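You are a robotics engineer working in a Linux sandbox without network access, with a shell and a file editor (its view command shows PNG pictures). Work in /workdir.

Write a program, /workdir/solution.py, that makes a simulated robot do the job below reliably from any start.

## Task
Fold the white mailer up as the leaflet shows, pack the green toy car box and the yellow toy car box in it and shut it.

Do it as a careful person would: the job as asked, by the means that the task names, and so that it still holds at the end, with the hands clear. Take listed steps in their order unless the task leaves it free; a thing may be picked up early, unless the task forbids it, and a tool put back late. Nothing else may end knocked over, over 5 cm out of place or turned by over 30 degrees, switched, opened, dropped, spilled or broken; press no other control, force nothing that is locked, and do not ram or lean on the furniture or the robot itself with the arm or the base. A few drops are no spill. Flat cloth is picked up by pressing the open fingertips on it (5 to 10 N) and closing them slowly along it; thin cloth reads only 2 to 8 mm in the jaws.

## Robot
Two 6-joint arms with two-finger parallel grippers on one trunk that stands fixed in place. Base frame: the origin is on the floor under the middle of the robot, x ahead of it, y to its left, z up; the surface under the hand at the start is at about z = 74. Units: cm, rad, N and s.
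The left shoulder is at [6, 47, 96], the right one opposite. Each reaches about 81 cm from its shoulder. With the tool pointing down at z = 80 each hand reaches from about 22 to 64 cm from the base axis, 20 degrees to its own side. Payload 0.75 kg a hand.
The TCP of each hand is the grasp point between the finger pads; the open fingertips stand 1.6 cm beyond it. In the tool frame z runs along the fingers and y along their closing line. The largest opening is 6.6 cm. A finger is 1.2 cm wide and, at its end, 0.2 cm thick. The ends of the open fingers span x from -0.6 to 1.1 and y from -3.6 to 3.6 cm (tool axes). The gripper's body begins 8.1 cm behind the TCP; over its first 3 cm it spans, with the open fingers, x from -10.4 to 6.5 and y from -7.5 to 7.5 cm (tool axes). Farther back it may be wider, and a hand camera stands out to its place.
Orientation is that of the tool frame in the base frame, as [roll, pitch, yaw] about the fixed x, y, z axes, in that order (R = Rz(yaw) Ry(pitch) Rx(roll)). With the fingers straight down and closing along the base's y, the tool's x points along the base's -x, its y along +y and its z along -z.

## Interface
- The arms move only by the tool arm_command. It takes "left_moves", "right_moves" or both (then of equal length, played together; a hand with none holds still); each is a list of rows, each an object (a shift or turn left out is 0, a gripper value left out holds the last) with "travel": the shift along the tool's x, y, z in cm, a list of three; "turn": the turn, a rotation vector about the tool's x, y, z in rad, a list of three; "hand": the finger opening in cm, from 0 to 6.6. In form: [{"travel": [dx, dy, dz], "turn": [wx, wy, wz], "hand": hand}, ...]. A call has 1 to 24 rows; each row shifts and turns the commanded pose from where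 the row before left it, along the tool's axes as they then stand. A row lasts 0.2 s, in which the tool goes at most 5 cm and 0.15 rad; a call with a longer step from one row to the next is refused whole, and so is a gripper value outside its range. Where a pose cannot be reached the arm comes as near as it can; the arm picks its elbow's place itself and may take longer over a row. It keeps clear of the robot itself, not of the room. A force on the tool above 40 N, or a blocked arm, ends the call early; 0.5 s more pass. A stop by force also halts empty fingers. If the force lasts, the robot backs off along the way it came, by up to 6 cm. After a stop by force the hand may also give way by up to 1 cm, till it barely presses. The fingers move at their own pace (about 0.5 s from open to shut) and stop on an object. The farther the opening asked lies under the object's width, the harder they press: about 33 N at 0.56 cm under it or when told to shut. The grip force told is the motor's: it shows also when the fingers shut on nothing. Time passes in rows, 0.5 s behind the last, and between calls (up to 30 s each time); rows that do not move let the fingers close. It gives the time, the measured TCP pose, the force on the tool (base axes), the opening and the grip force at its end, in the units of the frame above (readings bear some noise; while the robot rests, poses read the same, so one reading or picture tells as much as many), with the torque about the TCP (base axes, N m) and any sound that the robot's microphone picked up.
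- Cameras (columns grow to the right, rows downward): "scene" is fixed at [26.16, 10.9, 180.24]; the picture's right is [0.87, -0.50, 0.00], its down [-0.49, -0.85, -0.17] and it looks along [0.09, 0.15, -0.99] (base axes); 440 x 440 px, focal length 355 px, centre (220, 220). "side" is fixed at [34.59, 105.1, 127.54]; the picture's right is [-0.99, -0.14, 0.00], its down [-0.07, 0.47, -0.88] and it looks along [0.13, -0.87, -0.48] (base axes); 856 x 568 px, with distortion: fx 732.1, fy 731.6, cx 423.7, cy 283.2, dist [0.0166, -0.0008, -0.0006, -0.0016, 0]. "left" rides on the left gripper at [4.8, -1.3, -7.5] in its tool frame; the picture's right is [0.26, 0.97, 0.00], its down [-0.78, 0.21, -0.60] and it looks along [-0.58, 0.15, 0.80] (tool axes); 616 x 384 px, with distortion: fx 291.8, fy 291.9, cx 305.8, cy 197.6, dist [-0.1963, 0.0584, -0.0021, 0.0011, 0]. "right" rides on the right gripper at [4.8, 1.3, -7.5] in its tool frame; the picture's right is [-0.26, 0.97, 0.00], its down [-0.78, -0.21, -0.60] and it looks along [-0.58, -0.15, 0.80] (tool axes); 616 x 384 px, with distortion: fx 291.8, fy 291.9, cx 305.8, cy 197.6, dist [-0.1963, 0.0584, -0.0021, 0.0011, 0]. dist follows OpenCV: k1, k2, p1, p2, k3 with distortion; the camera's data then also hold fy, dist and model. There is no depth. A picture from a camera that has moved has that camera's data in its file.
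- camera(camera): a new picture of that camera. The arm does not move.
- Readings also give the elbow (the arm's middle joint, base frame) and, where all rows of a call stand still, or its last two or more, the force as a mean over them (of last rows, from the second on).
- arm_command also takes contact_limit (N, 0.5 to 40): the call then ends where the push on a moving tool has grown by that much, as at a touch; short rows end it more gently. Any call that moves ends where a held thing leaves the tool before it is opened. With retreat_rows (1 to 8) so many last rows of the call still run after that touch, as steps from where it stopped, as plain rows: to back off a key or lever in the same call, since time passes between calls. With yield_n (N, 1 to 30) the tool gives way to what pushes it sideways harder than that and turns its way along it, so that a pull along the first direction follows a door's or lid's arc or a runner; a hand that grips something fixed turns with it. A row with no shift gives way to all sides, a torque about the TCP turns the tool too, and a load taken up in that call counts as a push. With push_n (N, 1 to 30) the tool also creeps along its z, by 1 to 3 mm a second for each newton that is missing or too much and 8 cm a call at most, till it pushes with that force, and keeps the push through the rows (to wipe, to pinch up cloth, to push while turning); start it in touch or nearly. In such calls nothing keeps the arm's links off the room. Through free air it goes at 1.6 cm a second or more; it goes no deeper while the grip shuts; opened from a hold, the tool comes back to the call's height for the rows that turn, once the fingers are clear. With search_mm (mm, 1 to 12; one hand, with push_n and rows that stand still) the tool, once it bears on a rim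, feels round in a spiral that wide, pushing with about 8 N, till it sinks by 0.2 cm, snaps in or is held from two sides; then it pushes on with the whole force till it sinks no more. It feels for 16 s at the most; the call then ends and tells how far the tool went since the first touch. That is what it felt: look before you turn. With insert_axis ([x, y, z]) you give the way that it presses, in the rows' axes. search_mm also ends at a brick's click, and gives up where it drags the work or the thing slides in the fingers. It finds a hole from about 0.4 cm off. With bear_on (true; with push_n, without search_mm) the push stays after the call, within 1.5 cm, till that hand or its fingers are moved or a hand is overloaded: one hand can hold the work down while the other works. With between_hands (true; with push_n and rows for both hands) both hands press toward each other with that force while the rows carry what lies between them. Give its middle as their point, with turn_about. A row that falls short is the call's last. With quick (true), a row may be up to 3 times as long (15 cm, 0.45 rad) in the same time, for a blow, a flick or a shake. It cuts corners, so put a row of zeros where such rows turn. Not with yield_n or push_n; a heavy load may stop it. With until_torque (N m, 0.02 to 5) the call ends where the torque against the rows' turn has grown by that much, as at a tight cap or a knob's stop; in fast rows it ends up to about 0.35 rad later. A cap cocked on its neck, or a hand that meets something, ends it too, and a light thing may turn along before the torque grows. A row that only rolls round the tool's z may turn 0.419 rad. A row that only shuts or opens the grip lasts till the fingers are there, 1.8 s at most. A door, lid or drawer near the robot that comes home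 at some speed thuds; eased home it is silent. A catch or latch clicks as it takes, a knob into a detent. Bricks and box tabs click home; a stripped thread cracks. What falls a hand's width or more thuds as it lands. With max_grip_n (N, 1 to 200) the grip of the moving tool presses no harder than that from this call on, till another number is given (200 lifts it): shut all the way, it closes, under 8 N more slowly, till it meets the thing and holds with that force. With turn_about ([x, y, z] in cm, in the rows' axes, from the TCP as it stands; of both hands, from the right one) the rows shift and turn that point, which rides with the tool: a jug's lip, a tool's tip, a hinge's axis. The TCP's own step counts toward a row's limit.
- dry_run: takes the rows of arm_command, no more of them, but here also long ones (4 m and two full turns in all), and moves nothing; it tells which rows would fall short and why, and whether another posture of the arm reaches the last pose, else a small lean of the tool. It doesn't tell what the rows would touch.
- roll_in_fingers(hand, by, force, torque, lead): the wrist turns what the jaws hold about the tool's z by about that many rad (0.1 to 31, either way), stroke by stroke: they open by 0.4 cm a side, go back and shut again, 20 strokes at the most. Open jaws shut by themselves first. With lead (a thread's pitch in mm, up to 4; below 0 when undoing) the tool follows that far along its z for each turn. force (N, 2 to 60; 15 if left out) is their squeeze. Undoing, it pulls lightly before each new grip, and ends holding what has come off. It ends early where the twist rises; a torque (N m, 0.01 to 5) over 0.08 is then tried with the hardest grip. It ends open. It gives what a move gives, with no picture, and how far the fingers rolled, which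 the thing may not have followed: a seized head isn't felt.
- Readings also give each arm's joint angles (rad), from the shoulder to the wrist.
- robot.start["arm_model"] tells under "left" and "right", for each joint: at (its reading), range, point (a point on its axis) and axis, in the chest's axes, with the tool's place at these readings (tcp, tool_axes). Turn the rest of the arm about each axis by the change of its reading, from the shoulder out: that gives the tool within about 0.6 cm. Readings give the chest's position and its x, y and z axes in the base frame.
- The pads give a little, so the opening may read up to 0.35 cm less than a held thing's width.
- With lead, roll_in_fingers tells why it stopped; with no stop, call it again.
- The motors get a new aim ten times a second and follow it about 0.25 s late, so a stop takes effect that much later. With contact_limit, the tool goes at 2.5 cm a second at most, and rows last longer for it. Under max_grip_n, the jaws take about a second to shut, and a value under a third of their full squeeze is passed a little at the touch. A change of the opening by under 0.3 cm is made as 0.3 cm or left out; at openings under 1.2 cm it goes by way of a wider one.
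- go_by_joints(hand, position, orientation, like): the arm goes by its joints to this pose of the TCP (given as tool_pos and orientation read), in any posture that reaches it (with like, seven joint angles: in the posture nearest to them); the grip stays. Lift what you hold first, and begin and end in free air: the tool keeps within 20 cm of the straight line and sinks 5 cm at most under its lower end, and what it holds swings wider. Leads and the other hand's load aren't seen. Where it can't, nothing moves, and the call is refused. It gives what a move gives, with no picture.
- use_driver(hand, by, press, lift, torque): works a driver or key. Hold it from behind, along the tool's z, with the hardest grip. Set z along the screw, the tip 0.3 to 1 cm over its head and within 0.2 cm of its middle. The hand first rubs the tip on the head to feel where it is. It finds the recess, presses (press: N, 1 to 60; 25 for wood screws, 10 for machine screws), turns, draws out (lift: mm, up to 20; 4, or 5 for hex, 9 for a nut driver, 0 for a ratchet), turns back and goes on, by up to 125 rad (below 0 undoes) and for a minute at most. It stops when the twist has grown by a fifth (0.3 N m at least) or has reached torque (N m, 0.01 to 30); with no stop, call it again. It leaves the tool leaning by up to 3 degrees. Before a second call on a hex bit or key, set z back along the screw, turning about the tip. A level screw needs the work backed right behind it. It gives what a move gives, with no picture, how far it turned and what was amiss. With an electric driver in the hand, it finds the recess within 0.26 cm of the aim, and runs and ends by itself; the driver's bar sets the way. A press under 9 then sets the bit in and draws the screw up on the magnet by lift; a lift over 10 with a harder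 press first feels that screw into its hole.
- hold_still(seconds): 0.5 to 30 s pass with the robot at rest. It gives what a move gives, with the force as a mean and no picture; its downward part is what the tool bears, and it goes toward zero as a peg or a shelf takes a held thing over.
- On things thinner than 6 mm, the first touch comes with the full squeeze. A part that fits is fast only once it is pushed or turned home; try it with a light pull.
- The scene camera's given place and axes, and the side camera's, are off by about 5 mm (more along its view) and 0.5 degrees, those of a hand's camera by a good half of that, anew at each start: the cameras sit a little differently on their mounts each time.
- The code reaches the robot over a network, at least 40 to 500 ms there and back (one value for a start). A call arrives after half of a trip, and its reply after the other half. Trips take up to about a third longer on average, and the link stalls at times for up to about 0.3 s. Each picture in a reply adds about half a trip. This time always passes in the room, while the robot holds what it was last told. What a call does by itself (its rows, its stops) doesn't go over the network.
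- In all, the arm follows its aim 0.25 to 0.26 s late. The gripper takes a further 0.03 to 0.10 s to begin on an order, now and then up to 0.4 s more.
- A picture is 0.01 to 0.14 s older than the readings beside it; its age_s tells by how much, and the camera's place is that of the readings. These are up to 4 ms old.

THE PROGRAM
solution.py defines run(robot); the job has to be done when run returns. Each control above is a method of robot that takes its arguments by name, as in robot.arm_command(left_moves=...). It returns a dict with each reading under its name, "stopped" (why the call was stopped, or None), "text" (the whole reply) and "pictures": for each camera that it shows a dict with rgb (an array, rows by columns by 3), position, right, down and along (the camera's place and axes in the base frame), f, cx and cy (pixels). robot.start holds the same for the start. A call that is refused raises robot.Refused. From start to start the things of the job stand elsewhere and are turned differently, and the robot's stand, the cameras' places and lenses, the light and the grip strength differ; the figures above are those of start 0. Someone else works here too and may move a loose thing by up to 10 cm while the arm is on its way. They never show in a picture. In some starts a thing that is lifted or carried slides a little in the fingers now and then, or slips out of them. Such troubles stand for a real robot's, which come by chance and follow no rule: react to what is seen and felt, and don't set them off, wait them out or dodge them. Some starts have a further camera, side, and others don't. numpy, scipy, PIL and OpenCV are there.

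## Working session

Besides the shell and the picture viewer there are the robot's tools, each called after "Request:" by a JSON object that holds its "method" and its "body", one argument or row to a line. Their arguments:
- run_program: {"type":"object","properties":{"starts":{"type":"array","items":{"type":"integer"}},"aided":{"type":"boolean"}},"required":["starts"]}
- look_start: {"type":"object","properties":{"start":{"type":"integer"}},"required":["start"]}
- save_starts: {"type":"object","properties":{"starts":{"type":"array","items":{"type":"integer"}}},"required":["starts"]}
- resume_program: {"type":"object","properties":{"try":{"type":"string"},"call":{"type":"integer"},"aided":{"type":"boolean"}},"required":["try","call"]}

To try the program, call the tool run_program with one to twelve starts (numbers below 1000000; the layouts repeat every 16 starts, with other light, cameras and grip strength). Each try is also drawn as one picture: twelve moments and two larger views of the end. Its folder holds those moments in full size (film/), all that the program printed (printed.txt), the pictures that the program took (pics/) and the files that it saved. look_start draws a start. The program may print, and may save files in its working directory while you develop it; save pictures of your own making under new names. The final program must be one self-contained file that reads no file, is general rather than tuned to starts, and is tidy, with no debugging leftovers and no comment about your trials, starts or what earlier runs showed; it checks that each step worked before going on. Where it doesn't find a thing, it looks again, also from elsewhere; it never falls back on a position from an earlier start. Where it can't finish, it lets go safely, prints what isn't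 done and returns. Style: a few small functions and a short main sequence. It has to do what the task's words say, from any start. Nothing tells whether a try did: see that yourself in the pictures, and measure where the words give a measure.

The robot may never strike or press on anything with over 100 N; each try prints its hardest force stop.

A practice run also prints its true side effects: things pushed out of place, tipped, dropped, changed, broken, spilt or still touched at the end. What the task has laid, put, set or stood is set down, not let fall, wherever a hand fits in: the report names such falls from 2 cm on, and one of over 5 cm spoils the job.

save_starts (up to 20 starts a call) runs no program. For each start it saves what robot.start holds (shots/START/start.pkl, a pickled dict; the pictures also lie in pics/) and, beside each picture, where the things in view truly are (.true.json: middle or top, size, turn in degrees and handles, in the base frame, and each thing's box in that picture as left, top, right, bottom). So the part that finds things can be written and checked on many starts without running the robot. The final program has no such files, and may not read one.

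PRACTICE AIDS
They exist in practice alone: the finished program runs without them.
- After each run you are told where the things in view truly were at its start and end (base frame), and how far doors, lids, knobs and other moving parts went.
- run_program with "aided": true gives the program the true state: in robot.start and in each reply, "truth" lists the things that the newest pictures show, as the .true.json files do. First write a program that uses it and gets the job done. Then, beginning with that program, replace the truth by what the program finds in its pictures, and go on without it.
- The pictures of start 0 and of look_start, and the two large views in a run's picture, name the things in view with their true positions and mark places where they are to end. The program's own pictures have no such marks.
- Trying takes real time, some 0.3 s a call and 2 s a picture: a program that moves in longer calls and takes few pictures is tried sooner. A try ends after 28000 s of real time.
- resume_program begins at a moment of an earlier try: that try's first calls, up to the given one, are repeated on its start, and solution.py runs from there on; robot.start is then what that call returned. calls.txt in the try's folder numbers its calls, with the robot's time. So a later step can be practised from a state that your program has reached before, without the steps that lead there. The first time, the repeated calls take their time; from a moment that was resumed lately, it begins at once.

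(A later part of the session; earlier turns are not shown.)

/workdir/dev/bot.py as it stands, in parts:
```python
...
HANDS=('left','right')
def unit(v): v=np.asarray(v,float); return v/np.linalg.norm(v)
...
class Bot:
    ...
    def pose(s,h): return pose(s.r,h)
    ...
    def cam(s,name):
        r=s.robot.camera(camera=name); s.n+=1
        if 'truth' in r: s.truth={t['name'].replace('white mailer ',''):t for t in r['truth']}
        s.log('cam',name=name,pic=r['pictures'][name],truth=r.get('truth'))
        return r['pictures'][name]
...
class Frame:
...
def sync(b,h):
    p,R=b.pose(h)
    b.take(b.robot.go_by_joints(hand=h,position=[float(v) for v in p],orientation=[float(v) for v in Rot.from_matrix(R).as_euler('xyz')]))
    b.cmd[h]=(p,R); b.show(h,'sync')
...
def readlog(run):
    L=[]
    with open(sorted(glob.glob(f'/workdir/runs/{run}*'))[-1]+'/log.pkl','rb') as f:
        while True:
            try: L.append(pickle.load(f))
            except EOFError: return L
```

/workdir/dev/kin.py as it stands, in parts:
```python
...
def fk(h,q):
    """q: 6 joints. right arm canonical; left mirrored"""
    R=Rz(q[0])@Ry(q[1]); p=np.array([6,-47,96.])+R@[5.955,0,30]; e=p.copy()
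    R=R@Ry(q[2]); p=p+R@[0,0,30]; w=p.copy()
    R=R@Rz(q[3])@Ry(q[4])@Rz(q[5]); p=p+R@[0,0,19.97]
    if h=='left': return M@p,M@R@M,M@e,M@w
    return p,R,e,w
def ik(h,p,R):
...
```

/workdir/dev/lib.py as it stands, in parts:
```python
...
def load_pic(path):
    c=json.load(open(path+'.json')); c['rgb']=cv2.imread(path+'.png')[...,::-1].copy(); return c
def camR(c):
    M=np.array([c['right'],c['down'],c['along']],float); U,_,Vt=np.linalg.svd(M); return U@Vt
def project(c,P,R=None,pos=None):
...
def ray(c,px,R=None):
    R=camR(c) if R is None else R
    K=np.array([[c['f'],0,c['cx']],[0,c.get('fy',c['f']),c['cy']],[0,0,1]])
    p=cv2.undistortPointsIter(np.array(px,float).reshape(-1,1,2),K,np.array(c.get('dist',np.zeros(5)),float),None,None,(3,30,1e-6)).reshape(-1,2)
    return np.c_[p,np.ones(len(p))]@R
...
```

Request:
{"method": "run_program", "body": {
  "starts": [14],
  "aided": true
}}

```text
start 14: the program ran to its end; ended at 249 s after 244 calls; force stops 0; side effects: none; picture: runs/010_start14/film.png
truly, at the start (base frame, cm): white mailer middle [32.3, 14.4, 74.1], turned -96.0 degrees; green toy car box middle [49.6, 42.4, 74.9], turned -28.0 degrees; white mailer inside top [32.7, 14.4, 74.3], turned -96.0 degrees; yellow toy car box middle [38.9, -11.4, 74.9], turned 20.0 degrees; white mailer right inner wall middle [30.2, -4.1, 74.1], turned to 0.0 degrees (shut 90.0, open 0.0); white mailer right wall top middle [30.6, -0.8, 74.1], turned to 0.0 degrees (shut 90.0, open 0.0); white mailer right back ear middle [39.3, 2.7, 74.1], turned to 0.0 degrees (shut 90.0, open 0.0); white mailer right outer wall middle [31.0, 2.6, 74.1], turned to -0.0 degrees (shut 90.0, open 0.0); white mailer right lid wing middle [47.8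, 2.7, 74.1], turned to 0.0 degrees (shut 90.0, open 0.0); white mailer right front ear middle [22.8, 4.6, 74.1], turned to -0.0 degrees (shut 90.0, open 0.0); white mailer back wall middle [40.7, 13.5, 74.1], turned to -0.0 degrees (shut 90.0, open 0.0); white mailer lid middle [48.9, 12.6, 74.1], turned to -0.0 degrees (shut 90.0, open 0.0); white mailer front wall middle [23.9, 15.4, 74.1], turned to 0.0 degrees (shut 90.0, open 0.0); white mailer left inner wall middle [34.4, 32.9, 74.1], turned to 0.0 degrees (shut 90.0, open 0.0); white mailer left wall top middle [34.0, 29.6, 74.1], turned to 0.0 degrees (shut 90.0, open 0.0); white mailer left back ear middle [41.8, 24.3, 74.1], turned to 0.0 degrees (shut 90.0, open 0.0)
truly, at the end (base frame, cm): white mailer middle [32.5, 14.1, 74.2], turned -96.0 degrees; green toy car box middle [49.6, 42.4, 74.9], turned -28.0 degrees; white mailer inside top [32.9, 14.0, 74.3], turned -96.0 degrees; yellow toy car box middle [38.9, -11.4, 74.9], turned 20.0 degrees; white mailer front wall middle [24.1, 15.0, 74.2], turned to 0.0 degrees (shut 90.0, open 0.0); white mailer back wall middle [40.9, 13.1, 74.2], turned to -0.0 degrees (shut 90.0, open 0.0); white mailer left outer wall middle [33.8, 25.9, 74.2], turned to 0.0 degrees (shut 90.0, open 0.0); white mailer left front ear middle [25.4, 25.8, 74.2], turned to 0.0 degrees (shut 90.0, open 0.0); white mailer left back ear middle [41.9, 24.0, 74.2], turned to 0.0 degrees (shut 90.0, open 0.0); white mailer left wall top middle [34.2, 29.3, 74.2], turned to -0.0 degrees (shut 90.0, open 0.0); white mailer right outer wall middle [31.1, 2.3, 74.2], turned to 0.0 degrees (shut 90.0, open 0.0); white mailer right front ear middle [23.0, 4.2, 74.2], turned to 0.0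 degrees (shut 90.0, open 0.0); white mailer right back ear middle [39.5, 2.4, 74.2], turned to 0.0 degrees (shut 90.0, open 0.0); white mailer left inner wall middle [34.5, 32.6, 74.2], turned to -0.0 degrees (shut 90.0, open 0.0); white mailer lid middle [49.1, 12.2, 74.2], turned to -0.0 degrees (shut 90.0, open 0.0); white mailer right wall top middle [30.8, -1.1, 74.2], turned to 0.0 degrees (shut 90.0, open 0.0)
truly, parts that move: white mailer right inner wall turns from 90 (shut) to 0 (open) degrees: 0 at the start, 0 to 0 on the way, 0 at the end; white mailer right wall top turns from 90 (shut) to 0 (open) degrees: 0 at the start, 0 to 0 on the way, 0 at the end; white mailer right back ear turns from 90 (shut) to 0 (open) degrees: 0 at the start, 0 to 0 on the way, 0 at the end; white mailer right outer wall turns from 90 (shut) to 0 (open) degrees: -0 at the start, -0 to -0 on the way, 0 at the end; white mailer right lid wing turns from 90 (shut) to 0 (open) degrees: 0 at the start, 0 to 0 on the way, 0 at the end; white mailer right front ear turns from 90 (shut) to 0 (open) degrees: -0 at the start, -0 to -0 on the way, 0 at the end; white mailer back wall turns from 90 (shut) to 0 (open) degrees: -0 at the start, -0 to -0 on the way, -0 at the end; white mailer lid turns from 90 (shut) to 0 (open) degrees: -0 at the start, -0 to -0 on the way, -0 at the end
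"]
   >> ["left hand out of reach, approached as far as the arm can: row 1 (row 1: the arm can't take that pose from this posture; short by 0.6 cm and 0.087 rad)"]
   >> ["left hand out of reach, approached as far as the arm can: row 1 (row 1: the arm can't take that pose from this posture; short by 2.5 cm and 0.087 rad)"]
   >> ["right hand out of reach, approached as far as the arm can: row 5 (row 5: the arm can't take that pose from this posture; short by 0.6 cm and 0.087 rad)"]
   >> ["right hand out of reach, approached as far as the arm can: row 1 (row 1: the arm can't take that pose from this posture; short by 0.9 cm and 0.052 rad)"]
   >> ['right hand out of reach, approached as far as the arm can: row 1 (row 1: joint 6 at its end (1 is at the shoulder); short by 0.3 cm and 0.087 rad)']
   >> ['right hand out of reach, approached as far as the arm can: row 1 (row 1: joint 6 at its end (1 is at the shoulder); short by 0.2 cm and 0.105 rad)']
   >> ['right hand out of reach, approached as far as the arm can: row 1 (row 1: joint 6 at its end (1 is at the shoulder); short by 0.2 cm and 0.087 rad)']
   >> ['right hand out of reach, approached as far as the arm can: row 1 (row 1: joint 6 at its end (1 is at the shoulder); short by 0.3 cm and 0.105 rad)']
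   >> ["right hand out of reach, approached as far as the arm can: row 2 (row 2: the arm can't take that pose from this posture; short by 0.4 cm and 0.105 rad)"]
   >> ["right hand out of reach, approached as far as the arm can: row 1 (row 1: the arm can't take that pose from this posture; short by 0.4 cm and 0.105 rad)"]
   >> ['right hand out of reach, approached as far as the arm can: row 10 (row 10: joint 4 at its end (1 is at the shoulder); short by 0.3 cm and 0.07 rad)']
   >> ['right hand out of reach, approached as far as the arm can: row 2 (row 2: joint 4 at its end (1 is at the shoulder); short by 1.1 cm and 0.122 rad)']
   >> ['right hand out of reach, approached as far as the arm can: row 7 (row 7: joint 4 at its end (1 is at the shoulder); short by 2.9 cm and 0.052 rad)']
176  l p[31.95 45.   75.51] e[-0.05  0.    0.61] de[-0.1 -0.1  0.2] F[-2.5  0.9 22.3] w0.0  
   >> ['right hand out of reach, approached as far as the arm can: row 4 (row 4: joint 4 at its end (1 is at the shoulder); short by 2.4 cm and 0.052 rad)']
210  r p[ 35.51 -17.16  83.36] e[0.21 0.27 1.08] de[ 1.  -0.8  0.3] F[1.1 0.4 1.8] w0.0  
231  l p[33.18 15.12 75.77] e[0.18 0.12 0.87] de[0.1 0.1 0.3] F[-2.2  5.1 16.7] w0.0
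```

```bash
cd /workdir; cat >> dev/kin.py <<'EOF'
def jac(h,q):
    p,R,_,_=fk(h,q); J=np.zeros((6,6))
    for i in range(6):
        d=np.zeros(6); d[i]=1e-5; p1,R1,_,_=fk(h,q+d)
        J[:3,i]=(p1-p)/1e-5/100; J[3:,i]=Rot.from_matrix(R1@R.T).as_rotvec()/1e-5
    return J
def ik_near(h,p,R,q0):
    q,d=ik(h,p,R)
    if q is None: return None
    C=[]
    for f in (q,q*[1,1,1,1,-1,1]+[0,0,0,np.pi,0,np.pi]):
        C.append(q0+(f-q0+np.pi)%(2*np.pi)-np.pi)
    return min(C,key=lambda c:np.abs(c-q0).sum())
EOF
cat > dev/stiff.py <<'EOF'
import sys; sys.path.insert(0,'/workdir/dev')
from bot import *
L=[e for e in readlog('010') if e['kind']=='move']
for h in HANDS:
    X=[];T=[];N=[];Q=[];prev=None
    for e in L:
        r=e['r']
        if 'out of reach' in r['text'] and h+' hand' in r['text']: break
        q=np.delete(r[h+'_joint angles'],2); qc=kin.ik_near(h,*e['cmd'][h],q)
        if prev is not None and np.abs(qc-prev).max()<1e-6: continue
        prev=qc
        X.append(q-qc); T.append(kin.jac(h,q).T@np.r_[r[h+'_contact_force'],r[h+'_moment']]); N.append(e['n']); Q.append(q)
    X,T=np.array(X),np.array(T); print(h,len(X))
    for j in range(6):
        A=np.c_[X[:,j],np.ones(len(X))]; k=np.linalg.lstsq(A,T[:,j],rcond=None)[0]
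        print(j,k,'res',np.std(A@k-T[:,j]).round(3),'tau rng',T[:,j].min().round(2),T[:,j].max().round(2),'dq(deg)',np.degrees(np.percentile(X[:,j],[5,50,95])))
EOF
python3 dev/stiff.py; grep -c . runs/010_start14/printed.txt; head -3 runs/010_start14/printed.txt | cut -c1-200
```

```text
left 42
0 [29.3  -0.04] res 0.37 tau rng -0.95 0.87 dq(deg) [-0.35 -0.14  0.38]
1 [43.1  -0.58] res 0.552 tau rng -1.24 1.73 dq(deg) [0.37 1.42 1.73]
2 [128.12  -0.74] res 0.508 tau rng -1.96 2.02 dq(deg) [-0.44 -0.07  1.02]
3 [-0.56  0.04] res 0.206 tau rng -0.44 0.45 dq(deg) [-0.72  0.    1.17]
4 [-24.09  -0.19] res 0.687 tau rng -1.19 1.25 dq(deg) [-0.43  0.09  0.43]
5 [1.44 0.  ] res 0.064 tau rng -0.14 0.14 dq(deg) [-1.39 -0.32  0.44]
right 41
0 [ 6.3  -0.03] res 0.328 tau rng -1.01 0.71 dq(deg) [-0.28 -0.03  0.28]
1 [-4.78  0.36] res 0.885 tau rng -1.07 1.89 dq(deg) [0.44 1.41 2.71]
2 [159.    -0.54] res 0.955 tau rng -3.09 2.73 dq(deg) [-0.64 -0.16  1.1 ]
3 [-12.24  -0.01] res 0.123 tau rng -0.39 0.29 dq(deg) [-0.86  0.05  0.46]
4 [-104.11    0.28] res 1.532 tau rng -3.06 2.53 dq(deg) [-0.14  0.32  0.74]
5 [ 3.86 -0.01] res 0.034 tau rng -0.11 0.09 dq(deg) [-0.67 -0.16  0.85]
26
   >> ['left hand out of reach, approached as far as the arm can: row 1 (row 1: joint 6 at its end (1 is at the shoulder); short by 1.8 cm and 0.0 rad)']
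   >> ['left hand out of reach, approached as far as the arm can: row 1 (row 1: joint 6 at its end (1 is at the shoulder); short by 0.2 cm and 0.07 rad)']
   >> ['left hand out of reach, approached as far as the arm can: row 1 (row 1: joint 6 at its end (1 is at the shoulder); short by 0.5 cm and 0.07 rad)']
```

```bash
cd /workdir; cat > dev/stiff2.py <<'EOF'
import sys; sys.path.insert(0,'/workdir/dev')
from bot import *
L=[e for e in readlog('010') if e['kind']=='move']
h='left'
for e in L:
    r=e['r']
    if not(e['n']<22 or 168<e['n']<183 or 224<e['n']<240): continue
    q=np.delete(r[h+'_joint angles'],2); qc=kin.ik_near(h,*e['cmd'][h],q)
    print(e['n'],pose(r,h)[0]-e['cmd'][h][0],np.degrees(q-qc),kin.jac(h,q).T@np.r_[r[h+'_contact_force'],r[h+'_moment']],r[h+'_contact_force'])
EOF
python3 dev/stiff2.py
```

```text
1 [ 0.15 -0.35 -0.04] [ 0.56  0.67 -0.6   0.    0.24  0.45] [ 0.39 -0.05 -1.65  0.36 -0.98  0.07] [4.8, -2.7, 1.1]
5 [-0.58  0.62 -0.65] [-0.02  0.3   1.05  0.    0.33 -0.31] [-0.02  0.26  1.92 -0.03  1.25 -0.04] [-3.9, 4.1, 1.5]
6 [-0.2   0.41 -1.11] [-0.22  1.73 -0.24  0.    0.42 -0.39] [-0.31  0.36 -1.72 -0.16 -1.18 -0.04] [4.8, -4.0, -3.1]
8 [-0.44  0.72 -1.33] [-0.23  1.59  0.56  0.    0.06 -0.34] [-0.13  1.15  0.66 -0.09 -0.03 -0.04] [0.2, 0.4, -2.9]
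9 [-0.71  0.49 -0.92] [0.32 0.92 0.8  0.   0.31 0.32] [-0.16  0.71  1.62  0.13  0.84  0.11] [-2.5, 2.9, -0.1]
10 [-0.21  0.5  -0.93] [-0.25  1.29  0.09  0.    0.36 -0.31] [ 0.05  0.15 -0.19 -0.06 -0.1  -0.07] [0.7, -0.7, -0.5]
11 [-0.67  0.33 -0.73] [ 0.32  0.53  0.88  0.11  0.1  -0.38] [ 0.23  0.5   2.02  0.08  1.11 -0.04] [-4.4, 3.8, 0.6]
12 [-0.04  0.24 -0.82] [-0.29  1.51 -0.5   0.11  0.5  -0.36] [-0.2  -0.32 -1.76 -0.07 -0.93 -0.01] [3.6, -3.5, -1.2]
14 [-0.03  0.33 -0.76] [-0.29  1.28 -0.31  0.11  0.43 -0.36] [ 0.11 -0.22 -1.3   0.   -0.68 -0.05] [2.2, -3.0, -0.9]
15 [-0.37  0.18 -0.99] [ 0.29  1.62 -0.23  0.11  0.29  0.27] [ 0.02  0.04 -1.96  0.14 -1.19  0.14] [3.5, -5.0, -2.8]
16 [-0.71  0.51 -0.85] [ 0.27  0.79  0.84  0.11 -0.06  0.26] [0.24 0.46 1.38 0.2  0.68 0.08] [-2.9, 2.2, 0.3]
17 [-0.66  0.35 -0.78] [ 0.38  0.59  0.88 -0.17 -0.01  0.91] [-0.04  0.41  1.97  0.17  1.14  0.14] [-4.2, 3.9, 0.9]
18 [ 0.13  0.12 -0.17] [-0.29  0.49 -0.44 -0.11  0.55 -0.51] [-0.13 -0.82 -0.89 -0.22 -0.22 -0.12] [1.5, -0.7, 1.6]
20 [ 0.13  0.24 -0.53] [-0.32  1.01 -0.33 -0.11  0.37 -0.59] [ 0.08 -0.4  -0.82 -0.13 -0.35 -0.11] [1.4, -1.4, 0.3]
21 [-0.02  0.31 -0.79] [-0.27  1.32 -0.28 -0.11  0.25 -0.55] [-0.18 -0.79 -1.77 -0.2  -0.78 -0.09] [3.4, -2.8, 0.4]
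169 [-0.08  0.    0.25] [ 0.01 -0.7   0.16  0.17  0.51 -0.22] [ 0.1  -0.73 -0.89 -0.06 -0.25 -0.08] [1.4, -0.2, 1.9]
170 [-0.08 -0.02  0.23] [ 0.01 -0.67  0.14  0.17  0.49 -0.22] [ 0.29 -0.84 -0.94  0.07 -0.23 -0.03] [1.4, -1.1, 2.4]
171 [-0.06 -0.01  0.21] [ 0.01 -0.52  0.13  0.17  0.35 -0.22] [ 0.04 -0.78 -1.07 -0.07 -0.33 -0.05] [1.9, -0.1, 1.8]
172 [-0.07  0.    0.21] [ 0.01 -0.54  0.12  0.17  0.44 -0.22] [-0.11 -0.82 -0.89 -0.12 -0.18 -0.05] [1.5, 0.5, 2.5]
173 [-0.03 -0.03  0.27] [ 0.01 -0.63  0.13  0.17  0.47 -0.22] [ 0.13 -1.02 -1.15 -0.02 -0.31 -0.04] [1.8, -0.5, 2.7]
174 [-0.05 -0.02  0.23] [ 0.01 -0.61  0.14  0.17  0.44 -0.1 ] [ 0.16 -0.64 -0.8   0.   -0.22 -0.03] [1.4, -0.6, 1.6]
175 [-0.06 -0.01  0.33] [ 0.01 -0.87  0.15  0.17  0.69 -0.1 ] [-0.5  -2.12 -0.53 -0.19  0.21 -0.02] [-1.0, 2.1, 9.0]
176 [-0.05  0.    0.61] [-0.1  -1.43  0.18  0.17  1.22 -0.1 ] [-0.14 -5.09 -1.22 -0.1   0.7  -0.04] [-2.5, 0.9, 22.3]
177 [-0.45  0.02  0.6 ] [-0.04 -1.79  0.95  0.17  0.97 -0.04] [-0.15 -4.73  1.52 -0.03  1.86  0.03] [-9.6, 1.2, 25.5]
178 [-0.84  0.05  0.61] [-0.09 -1.86  1.28  0.17  1.29 -0.09] [-0.36 -5.13  3.12 -0.05  2.87  0.06] [-14.1, 2.2, 30.7]
179 [-1.22  0.09  0.6 ] [-0.08 -1.94  1.61  0.17  1.68 -0.02] [-0.4  -5.4   4.93  0.    3.97  0.11] [-19.0, 2.5, 35.7]
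180 [-0.81  0.09  0.6 ] [-0.14 -1.58  0.65  0.17  2.27 -0.09] [ 0.09 -6.04  1.93  0.04  2.75  0.03] [-11.7, 0.4, 33.3]
181 [-0.43  0.06  0.6 ] [-0.15 -1.38  0.21  0.17  2.06 -0.04] [ 0.28 -6.23  0.22  0.    1.91 -0.06] [-7.4, -0.3, 31.0]
182 [-0.06  0.02  0.61] [-0.1  -1.31  0.12  0.29  1.45 -0.1 ] [ 0.22 -5.42 -0.54 -0.01  1.2  -0.05] [-4.6, -0.3, 25.5]
225 [0.18 0.11 0.19] [-0.34 -0.13 -0.31  0.11  0.63 -0.17] [ 0.14 -1.44 -1.34  0.12 -0.36  0.03] [1.0, -1.8, 2.6]
226 [0.17 0.1  0.17] [-0.34 -0.07 -0.32  0.11  0.53 -0.17] [-0.27 -0.95 -0.72 -0.1  -0.12 -0.03] [1.1, -0.2, 2.0]
227 [0.16 0.14 0.15] [-0.34 -0.08 -0.33  0.11  0.66 -0.17] [-0.1  -0.92 -0.51 -0.06 -0.   -0.03] [0.4, 0.0, 2.2]
228 [0.16 0.13 0.15] [-0.23 -0.09 -0.32  0.11  0.55 -0.17] [-0.31 -1.36 -1.08 -0.11 -0.23 -0.03] [1.5, -0.5, 2.7]
229 [0.17 0.12 0.29] [-0.23 -0.28 -0.32  0.11  0.79 -0.17] [ 0.14 -2.02 -1.34 -0.   -0.17 -0.03] [0.6, -1.1, 4.4]
230 [0.17 0.12 0.58] [-0.23 -0.69 -0.31  0.11  1.19 -0.17] [-0.28 -3.55 -0.88 -0.09  0.64 -0.02] [-1.0, 2.3, 10.0]
231 [0.18 0.12 0.87] [-0.23 -1.05 -0.29  0.11  1.48 -0.17] [-0.67 -5.68 -0.93 -0.18  1.32 -0.01] [-2.2, 5.1, 16.7]
232 [-0.21  0.12  0.87] [ 0.08 -1.38  0.39  0.    1.24  0.25] [-0.07 -6.24  0.45  0.05  2.17  0.04] [-7.0, 8.3, 20.1]
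233 [-0.59  0.13  0.86] [ 0.49 -1.59  0.8   0.11  1.39  0.6 ] [ 0.55 -6.46  1.18  0.24  2.73  0.05] [-9.8, 9.3, 21.9]
234 [-0.71 -0.12  0.85] [ 0.78 -1.41  0.52  0.17  1.43  0.61] [ 0.73 -6.38  1.19  0.32  2.76  0.07] [-10.1, 8.9, 21.6]
235 [-0.31 -0.12  0.85] [ 0.37 -1.08 -0.18  0.17  1.79  0.08] [ 0.54 -7.23 -1.29  0.14  1.67 -0.06] [-5.0, 4.1, 21.0]
236 [ 0.09 -0.15  0.85] [-0.04 -0.98 -0.58  0.17  1.52 -0.21] [ 0.15 -6.54 -2.1   0.01  0.91 -0.08] [-2.0, 2.1, 17.6]
237 [ 0.46 -0.17  0.86] [-0.34 -0.82 -0.75  0.11  1.19 -0.23] [-0.89 -6.45 -3.19 -0.35  0.09 -0.12] [2.1, 1.2, 15.5]
238 [ 0.44 -0.57  0.87] [ 0.02 -0.73 -0.97  0.11  0.81  0.19] [ 0.34 -6.34 -4.52  0.12 -0.83 -0.01] [2.4, -4.0, 13.1]
239 [ 0.41 -0.97  0.87] [ 0.38 -0.7  -1.12  0.17  0.3   0.55] [ 0.67 -5.59 -5.1   0.3  -1.48  0.04] [3.5, -6.7, 9.8]
```

```bash
cd /workdir; cat > dev/flat.py <<'EOF'
from lib import *
from scipy.optimize import least_squares
from scipy.ndimage import map_coordinates, gaussian_filter
HALF=[(0,-10.45),(.5,-10.58),(.87,-10.95),(1,-11.45),(8.5,-11.45),(8.5,-11.3),(10.9,-11.05),(13.25,-9.6),(13.25,-6.0),(12.9,-5.62),None,(13.2,-5.4),(14.95,-5.4),(14.95,-5.0),(21.35,-4.7),(21.35,-3.8),None,(21.35,-1.7),(21.35,1.7),None,(21.35,3.8),(21.35,4.7),(14.95,5.0),(14.95,5.4),(13.2,5.4),None,(12.9,5.62),(13.25,6.0),(13.25,9.6),(10.9,11.05),(8.5,11.3),None,(9.0,11.95),(10.3,12.8),(11.6,14.2),(12.85,16.3),(12.85,19.6),(7.7,21.3),(7.7,21.95),(7.25,21.95),(7.25,25.4),(7.0,26.35),(6.25,27.1),(5.25,27.4),(0,27.4)]
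def samples(half=HALF,step=0.5):
    P=[];N=[];I=[]
    segs=[(a,b) for a,b in zip(half,half[1:]) if a and b]
    for v in(-2.75,2.75):
        c=[(7.95,v-1.1),(7.95,v+1.1),(8.4,v+1.1),(8.4,v-1.1)]; segs+=list(zip(c,c[1:]+c[:1]))
    for i,(a,b) in enumerate(segs):
        a,b=np.array(a,float),np.array(b,float); l=np.linalg.norm(b-a); n=max(1,int(l/step)); t=(b-a)/l
        for k in range(n):
            for s in(1,-1):
                p=a+(b-a)*(k+.5)/n; P.append([p[0]*s,p[1],0.28]); N.append([t[1]*s,-t[0],0]); I.append((i,(k+.5)/n))
    return np.array(P),np.array(N),I,segs
def white(rgb):
    return gaussian_filter(rgb[...,2].astype(np.float32),0.7)
def fit(c,F,R=None,pos=None,reach=(30,20,12,8,5,3,3),PN=None):
    """camera pose (R world->cam, pos) from the flat blank at frame F"""
    P,N=PN or samples()[:2]; P=P@F.R.T+F.o; N=N@F.R.T
    R0=camR(c) if R is None else R; p0=np.array(c['position'],float) if pos is None else pos
    rgb=c['rgb'].astype(np.float32); W=white(c['rgb']); H,Wd=W.shape
    dark=cv2.dilate(cv2.morphologyEx(((rgb[...,0]-rgb[...,2]<0.15*rgb[...,0]+3)&(rgb.max(2)<120)).astype(np.uint8),cv2.MORPH_OPEN,np.ones((7,7))),np.ones((7,7)))
    x=np.zeros(6); cam=lambda x:(R0@Rot.from_rotvec(x[:3]).as_matrix().T,p0+x[3:])
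    for r in reach:
        R,p=cam(x); q=project(c,P,R,p); n=project(c,P+N*.05,R,p)-q; t=project(c,P+np.cross([0,0,1],N)*.05,R,p)-q
        t/=np.linalg.norm(t,axis=1)[:,None]+1e-9; n-=t*(n*t).sum(1)[:,None]; n/=np.linalg.norm(n,axis=1)[:,None]+1e-9
        cq=(P-p)@R.T; ok=(q[:,0]>4)&(q[:,0]<Wd-4)&(q[:,1]>4)&(q[:,1]<H-4)&(cq[:,2]>0.45*np.linalg.norm(cq,axis=1))
        s=np.arange(-r,r+.01,.5); S=q[:,None]+s[None,:,None]*n[:,None]
        V=map_coordinates(W,[S[...,1],S[...,0]],order=1,mode='nearest'); G=-np.gradient(V,axis=1)*2
        G[map_coordinates(dark,[S[...,1],S[...,0]],order=0,mode='nearest')>0]=0
        k=(G*(1-.3*np.abs(s)/r)).argmax(1); k=np.clip(k,1,len(s)-2); i=np.arange(len(k)); g=G[i,k]
        d=s[k]+.5*np.clip(.5*(G[i,k-1]-G[i,k+1])/np.minimum(G[i,k-1]-2*g+G[i,k+1],-1e-6),-1,1)
        ok&=g>10; E=q+d[:,None]*n
        f=lambda x:np.r_[((project(c,P[ok],*cam(x))-E[ok])*n[ok]).sum(1),x[:3]*8,x[3:]*.5]
        o=least_squares(f,x,loss='cauchy',f_scale=max(.5,r/6)); x=o.x
    res=o.fun[:-6]
    return (*cam(x),dict(n=ok.sum(),inl=(np.abs(res)<1).sum(),ok=ok,E=E,res=res))
EOF
cat > dev/cal.py <<'EOF'
import sys; sys.path.insert(0,'/workdir/dev')
from bot import *
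import flat
sp=np.load('dev/startposes.npy')[14]; F=Frame(sp[0],sp[1],np.degrees(sp[2]))
out=[];ims=[]
for e in readlog('010'):
    if e['kind']!='cam' or e['name']=='scene': continue
    h=e['name']; c=e['pic']; R,p,info=flat.fit(c,F); tp,tR=pose(e['r'],h)
    dR=R.T@camR(c); tip=tp+tR@[0,0,1.6]; tip2=p+dR@(tip-c['position'])
    q=np.delete(e['r'][h+'_joint angles'],2)
    print(e['n'],h[0],info['n'],info['inl'],'q',q.round(1),'rot(tool)',np.degrees(tR.T@Rot.from_matrix(dR).as_rotvec()).round(1),'dtip(tool)',tR.T@(tip2-tip),'world',tip2-tip)
    out.append((e,R,p,info))
pickle.dump(out,open('/tmp/cal.pkl','wb'))
EOF
python3 dev/cal.py
```

```text
7 l 134 105 q [0.8 0.4 1.8 0.  0.9 0.8] rot(tool) [ 2.6  3.9 -5.2] dtip(tool) [-0.08  0.54 -0.13] world [0.08 0.53 0.15]
13 l 52 46 q [0.9 0.4 1.9 0.  0.8 1.9] rot(tool) [-1.8  2.4 -4.9] dtip(tool) [-0.41  0.45  0.05] world [-0.18  0.58 -0.03]
19 l 126 102 q [ 0.8  0.5  1.8 -0.   0.8 -0.2] rot(tool) [ 3.5 -0.2 -5.1] dtip(tool) [0.5  0.21 0.07] world [-0.06  0.54 -0.06]
25 l 70 68 q [0.8 0.3 2.3 0.7 0.1 0.1] rot(tool) [-1.2 -0.2 -6.3] dtip(tool) [-0.87  0.71 -0.41] world [0.77 0.86 0.31]
29 l 67 65 q [0.8 0.2 2.3 0.5 0.2 0.3] rot(tool) [ 1.   0.4 -6.3] dtip(tool) [-0.78  1.16 -0.04] world [ 0.82  1.12 -0.21]
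32 l 142 119 q [ 0.7  0.3  2.3  0.9  0.2 -1.1] rot(tool) [-0.1 -0.1 -6.8] dtip(tool) [ 0.14  1.11 -0.24] world [0.78 0.83 0.14]
38 l 78 67 q [ 0.7  0.3  2.1  0.9  0.5 -0.1] rot(tool) [ 1.8 -0.6 -6.3] dtip(tool) [-0.71 -0.16 -0.84] world [0.73 0.26 0.8 ]
44 l 138 128 q [ 0.5  0.4  2.2  1.6  0.7 -0.9] rot(tool) [ 2.7 -3.  -5. ] dtip(tool) [-1.89 -0.4  -1.12] world [1.92 0.59 0.99]
50 l 104 96 q [ 0.5  0.4  2.3  1.7  0.7 -2.2] rot(tool) [-2.6 -3.3 -5.1] dtip(tool) [-0.95  1.85 -1.04] world [2.08 0.61 0.83]
54 l 146 134 q [ 0.5  0.4  2.3  1.6  0.7 -2.2] rot(tool) [-2.5 -3.5 -5. ] dtip(tool) [-0.96  1.76 -0.99] world [2.   0.53 0.85]
57 l 165 154 q [ 0.7  0.3  2.4  2.6  0.5 -3.1] rot(tool) [-3.7 -0.2 -5.8] dtip(tool) [ 0.25  2.25 -0.47] world [1.78 1.39 0.51]
63 l 171 162 q [ 0.8  0.3  2.4  2.8  0.4 -3.1] rot(tool) [-3.5 -0.3 -6.1] dtip(tool) [ 0.12  2.08 -0.26] world [1.64 1.26 0.34]
69 l 157 149 q [ 0.8  0.2  2.4  2.9  0.2 -3. ] rot(tool) [-2.4 -0.4 -6.3] dtip(tool) [-0.01  1.94 -0.31] world [1.4  1.34 0.35]
73 l 159 149 q [ 0.8  0.2  2.4  3.   0.2 -3.1] rot(tool) [-2.7 -0.5 -6.2] dtip(tool) [-0.04  1.95 -0.23] world [1.45 1.28 0.29]
76 l 120 106 q [ 0.8  0.2  2.3  1.9  0.1 -1.8] rot(tool) [-1.4 -0.5 -6.7] dtip(tool) [-0.26  1.12 -0.05] world [0.94 0.66 0.1 ]
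82 l 157 139 q [ 0.8  0.1  2.4  1.3  0.1 -1.2] rot(tool) [-0.2 -0.2 -6.5] dtip(tool) [-0.02  1.29 -0.21] world [0.81 1.02 0.06]
89 r 97 80 q [1.1 1.1 0.8 0.  1.3 1.1] rot(tool) [ 3.3 -0.5 -3.5] dtip(tool) [-0.5  -0.55  0.01] world [ 0.5  -0.54  0.01]
95 r 68 53 q [1.1 1.1 0.6 0.  1.5 2.1] rot(tool) [ 0.9 -3.  -3.4] dtip(tool) [-0.93 -0.15  0.04] world [ 0.33 -0.88 -0.02]
101 r 51 47 q [ 1.1  1.   0.9 -0.   1.3  0. ] rot(tool) [ 1.7  2.2 -3.5] dtip(tool) [ 0.18 -0.49 -0.05] world [ 0.34 -0.4   0.06]
107 r 47 45 q [ 1.1  0.7  1.5 -0.1  0.5  1.2] rot(tool) [ 1.9  0.8 -4.5] dtip(tool) [-0.3  -0.39  0.29] world [ 0.39 -0.26 -0.32]
111 r 44 44 q [ 1.1  0.7  1.5 -0.1  0.4  1.2] rot(tool) [ 1.9  0.8 -4.6] dtip(tool) [-0.24 -0.38  0.31] world [ 0.34 -0.25 -0.36]
114 r 86 68 q [ 1.1  0.7  1.5 -0.1  0.5  0.2] rot(tool) [ 0.7  2.  -4.6] dtip(tool) [-0.01 -0.26  0.36] world [ 0.32 -0.01 -0.31]
120 r 28 23 q [1.  0.7 1.5 0.5 0.6 0.6] rot(tool) [ 1.4 -5.5  0.9] dtip(tool) [ 3.41 -0.03  0.8 ] world [-3.43  0.35 -0.66]
126 r 123 108 q [ 0.9  0.7  1.7  1.6  0.5 -0.5] rot(tool) [-1.3  3.2 -4.7] dtip(tool) [0.58 0.83 0.79] world [-0.58  1.14  0.1 ]
132 r 110 94 q [ 0.9  0.7  1.6  1.5  0.5 -1.6] rot(tool) [-3.   0.8 -4.5] dtip(tool) [-0.68  1.14  0.76] world [-0.83  1.25  0.29]
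136 r 91 88 q [ 0.9  0.7  1.6  1.4  0.5 -1.5] rot(tool) [-2.9  0.9 -4.3] dtip(tool) [-0.5   1.09  0.56] world [-0.85  0.97  0.28]
139 r 63 31 q [ 1.   0.7  1.7  2.4  0.  -2.6] rot(tool) [-4.2  2.6  3.6] dtip(tool) [-0.25 -1.25 -0.  ] world [ 1.2  -0.31  0.31]
145 r 90 60 q [ 1.1  0.7  1.7  2.7  0.  -2.9] rot(tool) [-3.6 -5.2 -0.9] dtip(tool) [ 1.35 -1.57 -0.7 ] world [ 0.89 -1.96 -0.36]
151 r 67 32 q [ 1.   0.7  1.7  2.9  0.  -3.1] rot(tool) [12.6  9.7  0.8] dtip(tool) [ 0.04  3.76 -5.43] world [-5.34 -1.76  3.47]
155 r 71 48 q [ 1.   0.7  1.7  2.9  0.1 -3. ] rot(tool) [ 8.5 -1.9 -4.2] dtip(tool) [ 3.31  0.74 -0.85] world [-1.78 -2.35 -1.88]
158 r 62 26 q [ 1.   0.7  1.7  2.6  0.  -2.6] rot(tool) [-3.   0.6  2.2] dtip(tool) [-0.14  0.06 -1.14] world [-0.4  -0.55  0.93]
164 r 124 104 q [ 1.1  1.   0.8  3.1 -1.3 -2.1] rot(tool) [-1.7 -3.1 -3.2] dtip(tool) [-1.48  1.59 -0.11] world [1.36 1.68 0.26]
```

```bash
cd /workdir; cat > dev/cal2.py <<'EOF'
import sys; sys.path.insert(0,'/workdir/dev')
from bot import *
from scipy.optimize import least_squares
out=pickle.load(open('/tmp/cal.pkl','rb'))
def grav(q):
    # rough gravity torque per joint (canonical right arm)
    def U(q):
        p,R,e,w=kin.fk('right',q); g=p+R@[-1.0,0,-11]
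        return 9.81*(0.8*(e[2]-96)*.6+0.6*(e[2]*.45+w[2]*.55)+0.7*g[2])/100
    return np.array([-(U(q+1e-4*np.eye(6)[i])-U(q))/1e-4 for i in range(6)])
for h in HANDS:
    Dd=[(np.delete(e['r'][h+'_joint angles'],2),e,R,p) for e,R,p,i in out if e['name']==h and i['inl']>40 and i['inl']>.75*i['n']]
    G=[grav(d[0]) for d in Dd]
    for mode in range(4):
        def res(x,pri=True):
            r=[]
            for (q,e,R,p),g in zip(Dd,G):
                c=e['pic']; tp,tR=pose(e['r'],h); Rc=tR.T@camR(c).T; pc=tR.T@(c['position']-tp)
                dq=x[:6]+(x[12:18]*g if mode&1 else 0)+(x[18:24]*np.tanh(g/.03) if mode&2 else 0)
                P0,R0,_,_=kin.fk(h,q); P1,R1,_,_=kin.fk(h,q+dq); P=tp+P1-P0; Rt=R1@R0.T@tR
                Rcw=Rt@Rot.from_rotvec(x[6:9]).as_matrix()@Rc; pcw=P+Rt@(pc+x[9:12])
                dR=R.T@Rcw.T; tip=P+Rt@[0,0,1.6]
                r.append(np.r_[p+dR@(tip-pcw)-tip-x[24:27],np.degrees(Rot.from_matrix(dR).as_rotvec())*.3])
            r=np.array(r)
            return np.r_[r.ravel(),x[:6]*1,x[6:9]*15,x[9:12]*.3,x[12:24]*1,x[24:27]*1] if pri else r
        o=least_squares(res,np.zeros(27),loss='soft_l1',f_scale=.2); x=o.x; r=res(x,False)
        print(h,mode,'rms',r.std(0),'dq',np.degrees(x[:6]).round(1),'cam',np.degrees(x[6:9]).round(1),x[9:12],'flex',np.degrees(x[12:18]).round(1),'bl',np.degrees(x[18:24]).round(1),x[24:27])
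    print(np.array(G)[[0,3,7,10]])
EOF
python3 dev/cal2.py
```

```text
left 0 rms [0.11 0.11 0.14 0.14 0.07 0.09] dq [-2.2 -0.3  0.4  4.7  0.8  0.1] cam [-0.   0.1  0. ] [-0.09 -0.02  0.03] flex [-0.  0.  0. -0. -0. -0.] bl [-0.  0. -0. -0. -0. -0.] [0.02 0.02 0.06]
left 1 rms [0.09 0.11 0.13 0.15 0.07 0.09] dq [-2.2 -0.4 -0.2  4.4  0.7  0.2] cam [-0.   0.2  0. ] [-0.06 -0.01 -0.02] flex [ 0.   0.   0.3 -1.9 -0.1 -1.5] bl [ 0. -0.  0. -0.  0.  0.] [0.01 0.03 0.04]
left 2 rms [0.1  0.1  0.14 0.15 0.07 0.08] dq [-2.2 -0.1  0.1  4.5  0.7  0. ] cam [-0.   0.2  0. ] [-0.07 -0.   -0.02] flex [-0. -0. -0. -0. -0.  0.] bl [ 0.  -0.1  0.1 -0.4 -0.1 -0.1] [-0.01  0.03  0.05]
left 3 rms [0.09 0.1  0.13 0.15 0.08 0.08] dq [-2.2 -0.2 -0.2  4.4  0.7  0.2] cam [-0.   0.2  0. ] [-0.04 -0.02 -0.05] flex [0.  0.1 0.4 0.1 0.5 0.1] bl [ 0.  -0.2 -0.2 -0.3 -0.2  0. ] [-0.01  0.02  0.04]
[[-0.    5.5   2.29  0.04  0.03 -0.  ]
 [-0.    4.4   2.    0.    0.26  0.03]
 [-0.    4.8   1.73 -0.18 -0.33  0.05]
 [-0.    4.36  1.74 -0.07 -0.49 -0.01]]
right 0 rms [0.05 0.13 0.06 0.1  0.06 0.08] dq [ 0.4  0.6 -1.3 -1.8  2.9 -2.6] cam [-0.1  0.2 -0. ] [-0.3  -0.05  0.08] flex [ 0. -0. -0. -0.  0.  0.] bl [ 0.  0.  0. -0.  0.  0.] [0.19 0.16 0.02]
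right 1 rms [0.04 0.13 0.05 0.12 0.05 0.06] dq [ 0.4  1.3 -1.5 -1.9  2.9 -2.6] cam [-0.1  0.3 -0. ] [-0.32 -0.03  0.09] flex [-0.  -0.1  0.  -1.3  0.4  1.6] bl [ 0.  0. -0. -0. -0. -0.] [0.15 0.1  0.03]
right 2 rms [0.04 0.13 0.06 0.11 0.05 0.06] dq [ 0.4  0.4 -0.7 -1.9  2.9 -2.6] cam [-0.1  0.3 -0. ] [-0.32 -0.05  0.04] flex [-0. -0. -0.  0.  0. -0.] bl [ 0.   0.4 -0.7 -0.1  0.1  0.3] [0.15 0.12 0.01]
right 3 rms [0.04 0.13 0.05 0.12 0.05 0.06] dq [ 0.4  0.6 -0.8 -1.9  2.9 -2.6] cam [-0.1  0.3 -0. ] [-0.32 -0.04  0.08] flex [ 0.  -0.1  0.1  0.2  0.4 -1.1] bl [-0.   0.6 -0.8 -0.2  0.   0.3] [0.14 0.1  0.02]Traceback (most recent call last):
  File "/workdir/dev/cal2.py", line 28, in <module>
    print(np.array(G)[[0,3,7,10]])
          ~~~~~~~~~~~^^^^^^^^^^^^
IndexError: index 10 is out of bounds for axis 0 with size 10
```

```bash
cd /workdir
cat > dev/outline.py <<'EOF'
import sys; sys.path.insert(0,'/workdir/dev')
from bot import *
import flat
sp=np.load('dev/startposes.npy')
obs=[(e['pic'],Frame(sp[14][0],sp[14][1],np.degrees(sp[14][2])),R,p) for e,R,p,i in pickle.load(open('/tmp/cal.pkl','rb')) if i['inl']>80 and i['inl']>.75*i['n']]
F0=Frame(sp[0][0],sp[0][1],np.degrees(sp[0][2]))
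for n in ('003_start0/pics/012','003_start0/pics/014','003_start0/pics/017','003_start0/pics/019','003_start0/pics/021','002_start0/pics/009'):
    c=load_pic('runs/'+n+'_left'); R,p,i=flat.fit(c,F0); obs.append((c,F0,R,p))
P,N,I,segs=flat.samples(step=0.25); P0=P.copy(); I=np.array(I); off=np.zeros((len(segs),2))
for it in range(4):
    D_=[[] for _ in segs]
    for k,(c,F,R,p) in enumerate(obs):
        R,p,i=flat.fit(c,F,R,p,reach=(4,3,3),PN=(P,N)); obs[k]=(c,F,R,p)
        d=ray(c,i['E'],R); X=p+d*((74.28-p[2])/d[:,2])[:,None]; X=(X-F.o)@F.R; e=((X-P0)*N).sum(1)
        for j in np.where(i['ok'])[0]: D_[int(I[j,0])].append((I[j,1],e[j]))
    for s,d in enumerate(D_):
        d=np.array(d)
        if len(d)<4: continue
        o=flat.least_squares(lambda x:np.r_[x[0]*(1-d[:,0])+x[1]*d[:,0]-d[:,1],.3*(x[0]-x[1])],[np.median(d[:,1])]*2,loss='cauchy',f_scale=.04); off[s]=o.x
    P=P0+N*(off[I[:,0].astype(int),0]*(1-I[:,1])+off[I[:,0].astype(int),1]*I[:,1])[:,None]
for s,(a,b) in enumerate(segs):
    a,b=np.array(a,float),np.array(b,float); t=unit(b-a); n=np.array([t[1],-t[0]])
    print(a+n*off[s,0],b+n*off[s,1],len(D_[s]),end=' | ' if s%3<2 else '\n')
EOF
python3 dev/outline.py
```

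```text
[  0.03 -10.35] [  0.53 -10.47] 24 | [  0.56 -10.52] [  0.94 -10.88] 22 | [  0.95 -10.93] [  1.08 -11.43] 20
[  1.   -11.42] [  8.5 -11.4] 224 | [  8.42 -11.45] [  8.42 -11.3 ] 6 | [  8.49 -11.2 ] [ 10.9  -11.04] 56
[ 10.9  -11.04] [13.29 -9.66] 73 | [13.4 -9.6] [13.39 -6.  ] 130 | [13.29 -5.96] [12.9  -5.62] 24
[13.2 -5.5] [14.95 -5.48] 91 | [14.82 -5.4 ] [14.82 -5.  ] 14 | [14.95 -5.09] [21.35 -4.77] 326
[21.3 -4.7] [21.29 -3.8 ] 38 | [21.3 -1.7] [21.31  1.7 ] 163 | [21.31  3.8 ] [21.33  4.7 ] 42
[21.35  4.79] [14.95  5.08] 419 | [14.86  5.  ] [14.86  5.4 ] 19 | [14.95  5.48] [13.2   5.49] 168
[12.93  5.59] [13.3   5.95] 56 | [13.4  6. ] [13.42  9.6 ] 375 | [13.31  9.69] [10.91 11.06] 303
[10.9  11.04] [ 8.49 11.19] 277 | [ 9.   11.95] [10.3 12.8] 187 | [10.29 12.81] [11.6 14.2] 212
[11.6 14.2] [12.95 16.24] 230 | [12.86 16.3 ] [12.86 19.6 ] 289 | [12.8  19.44] [ 7.68 21.24] 498
[ 7.78 21.3 ] [ 7.75 21.95] 54 | [ 7.7  21.88] [ 7.25 21.88] 28 | [ 7.24 21.95] [ 7.25 25.4 ] 372
[ 7.24 25.4 ] [ 6.94 26.33] 81 | [ 6.95 26.3 ] [ 6.24 27.09] 108 | [ 6.24 27.08] [ 5.26 27.43] 101
[ 5.25 27.43] [ 0.   27.41] 607 | [ 7.9  -3.85] [ 7.9  -1.65] 140 | [ 7.95 -1.69] [ 8.4  -1.69] 18
[ 8.34 -1.65] [ 8.35 -3.85] 137 | [ 8.4  -3.94] [ 7.95 -3.94] 15 | [7.9  1.65] [7.9  3.85] 260
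[7.95 3.91] [8.4  3.91] 31 | [8.34 3.85] [8.34 1.65] 253 | [8.4  1.66] [7.95 1.66] 32
```

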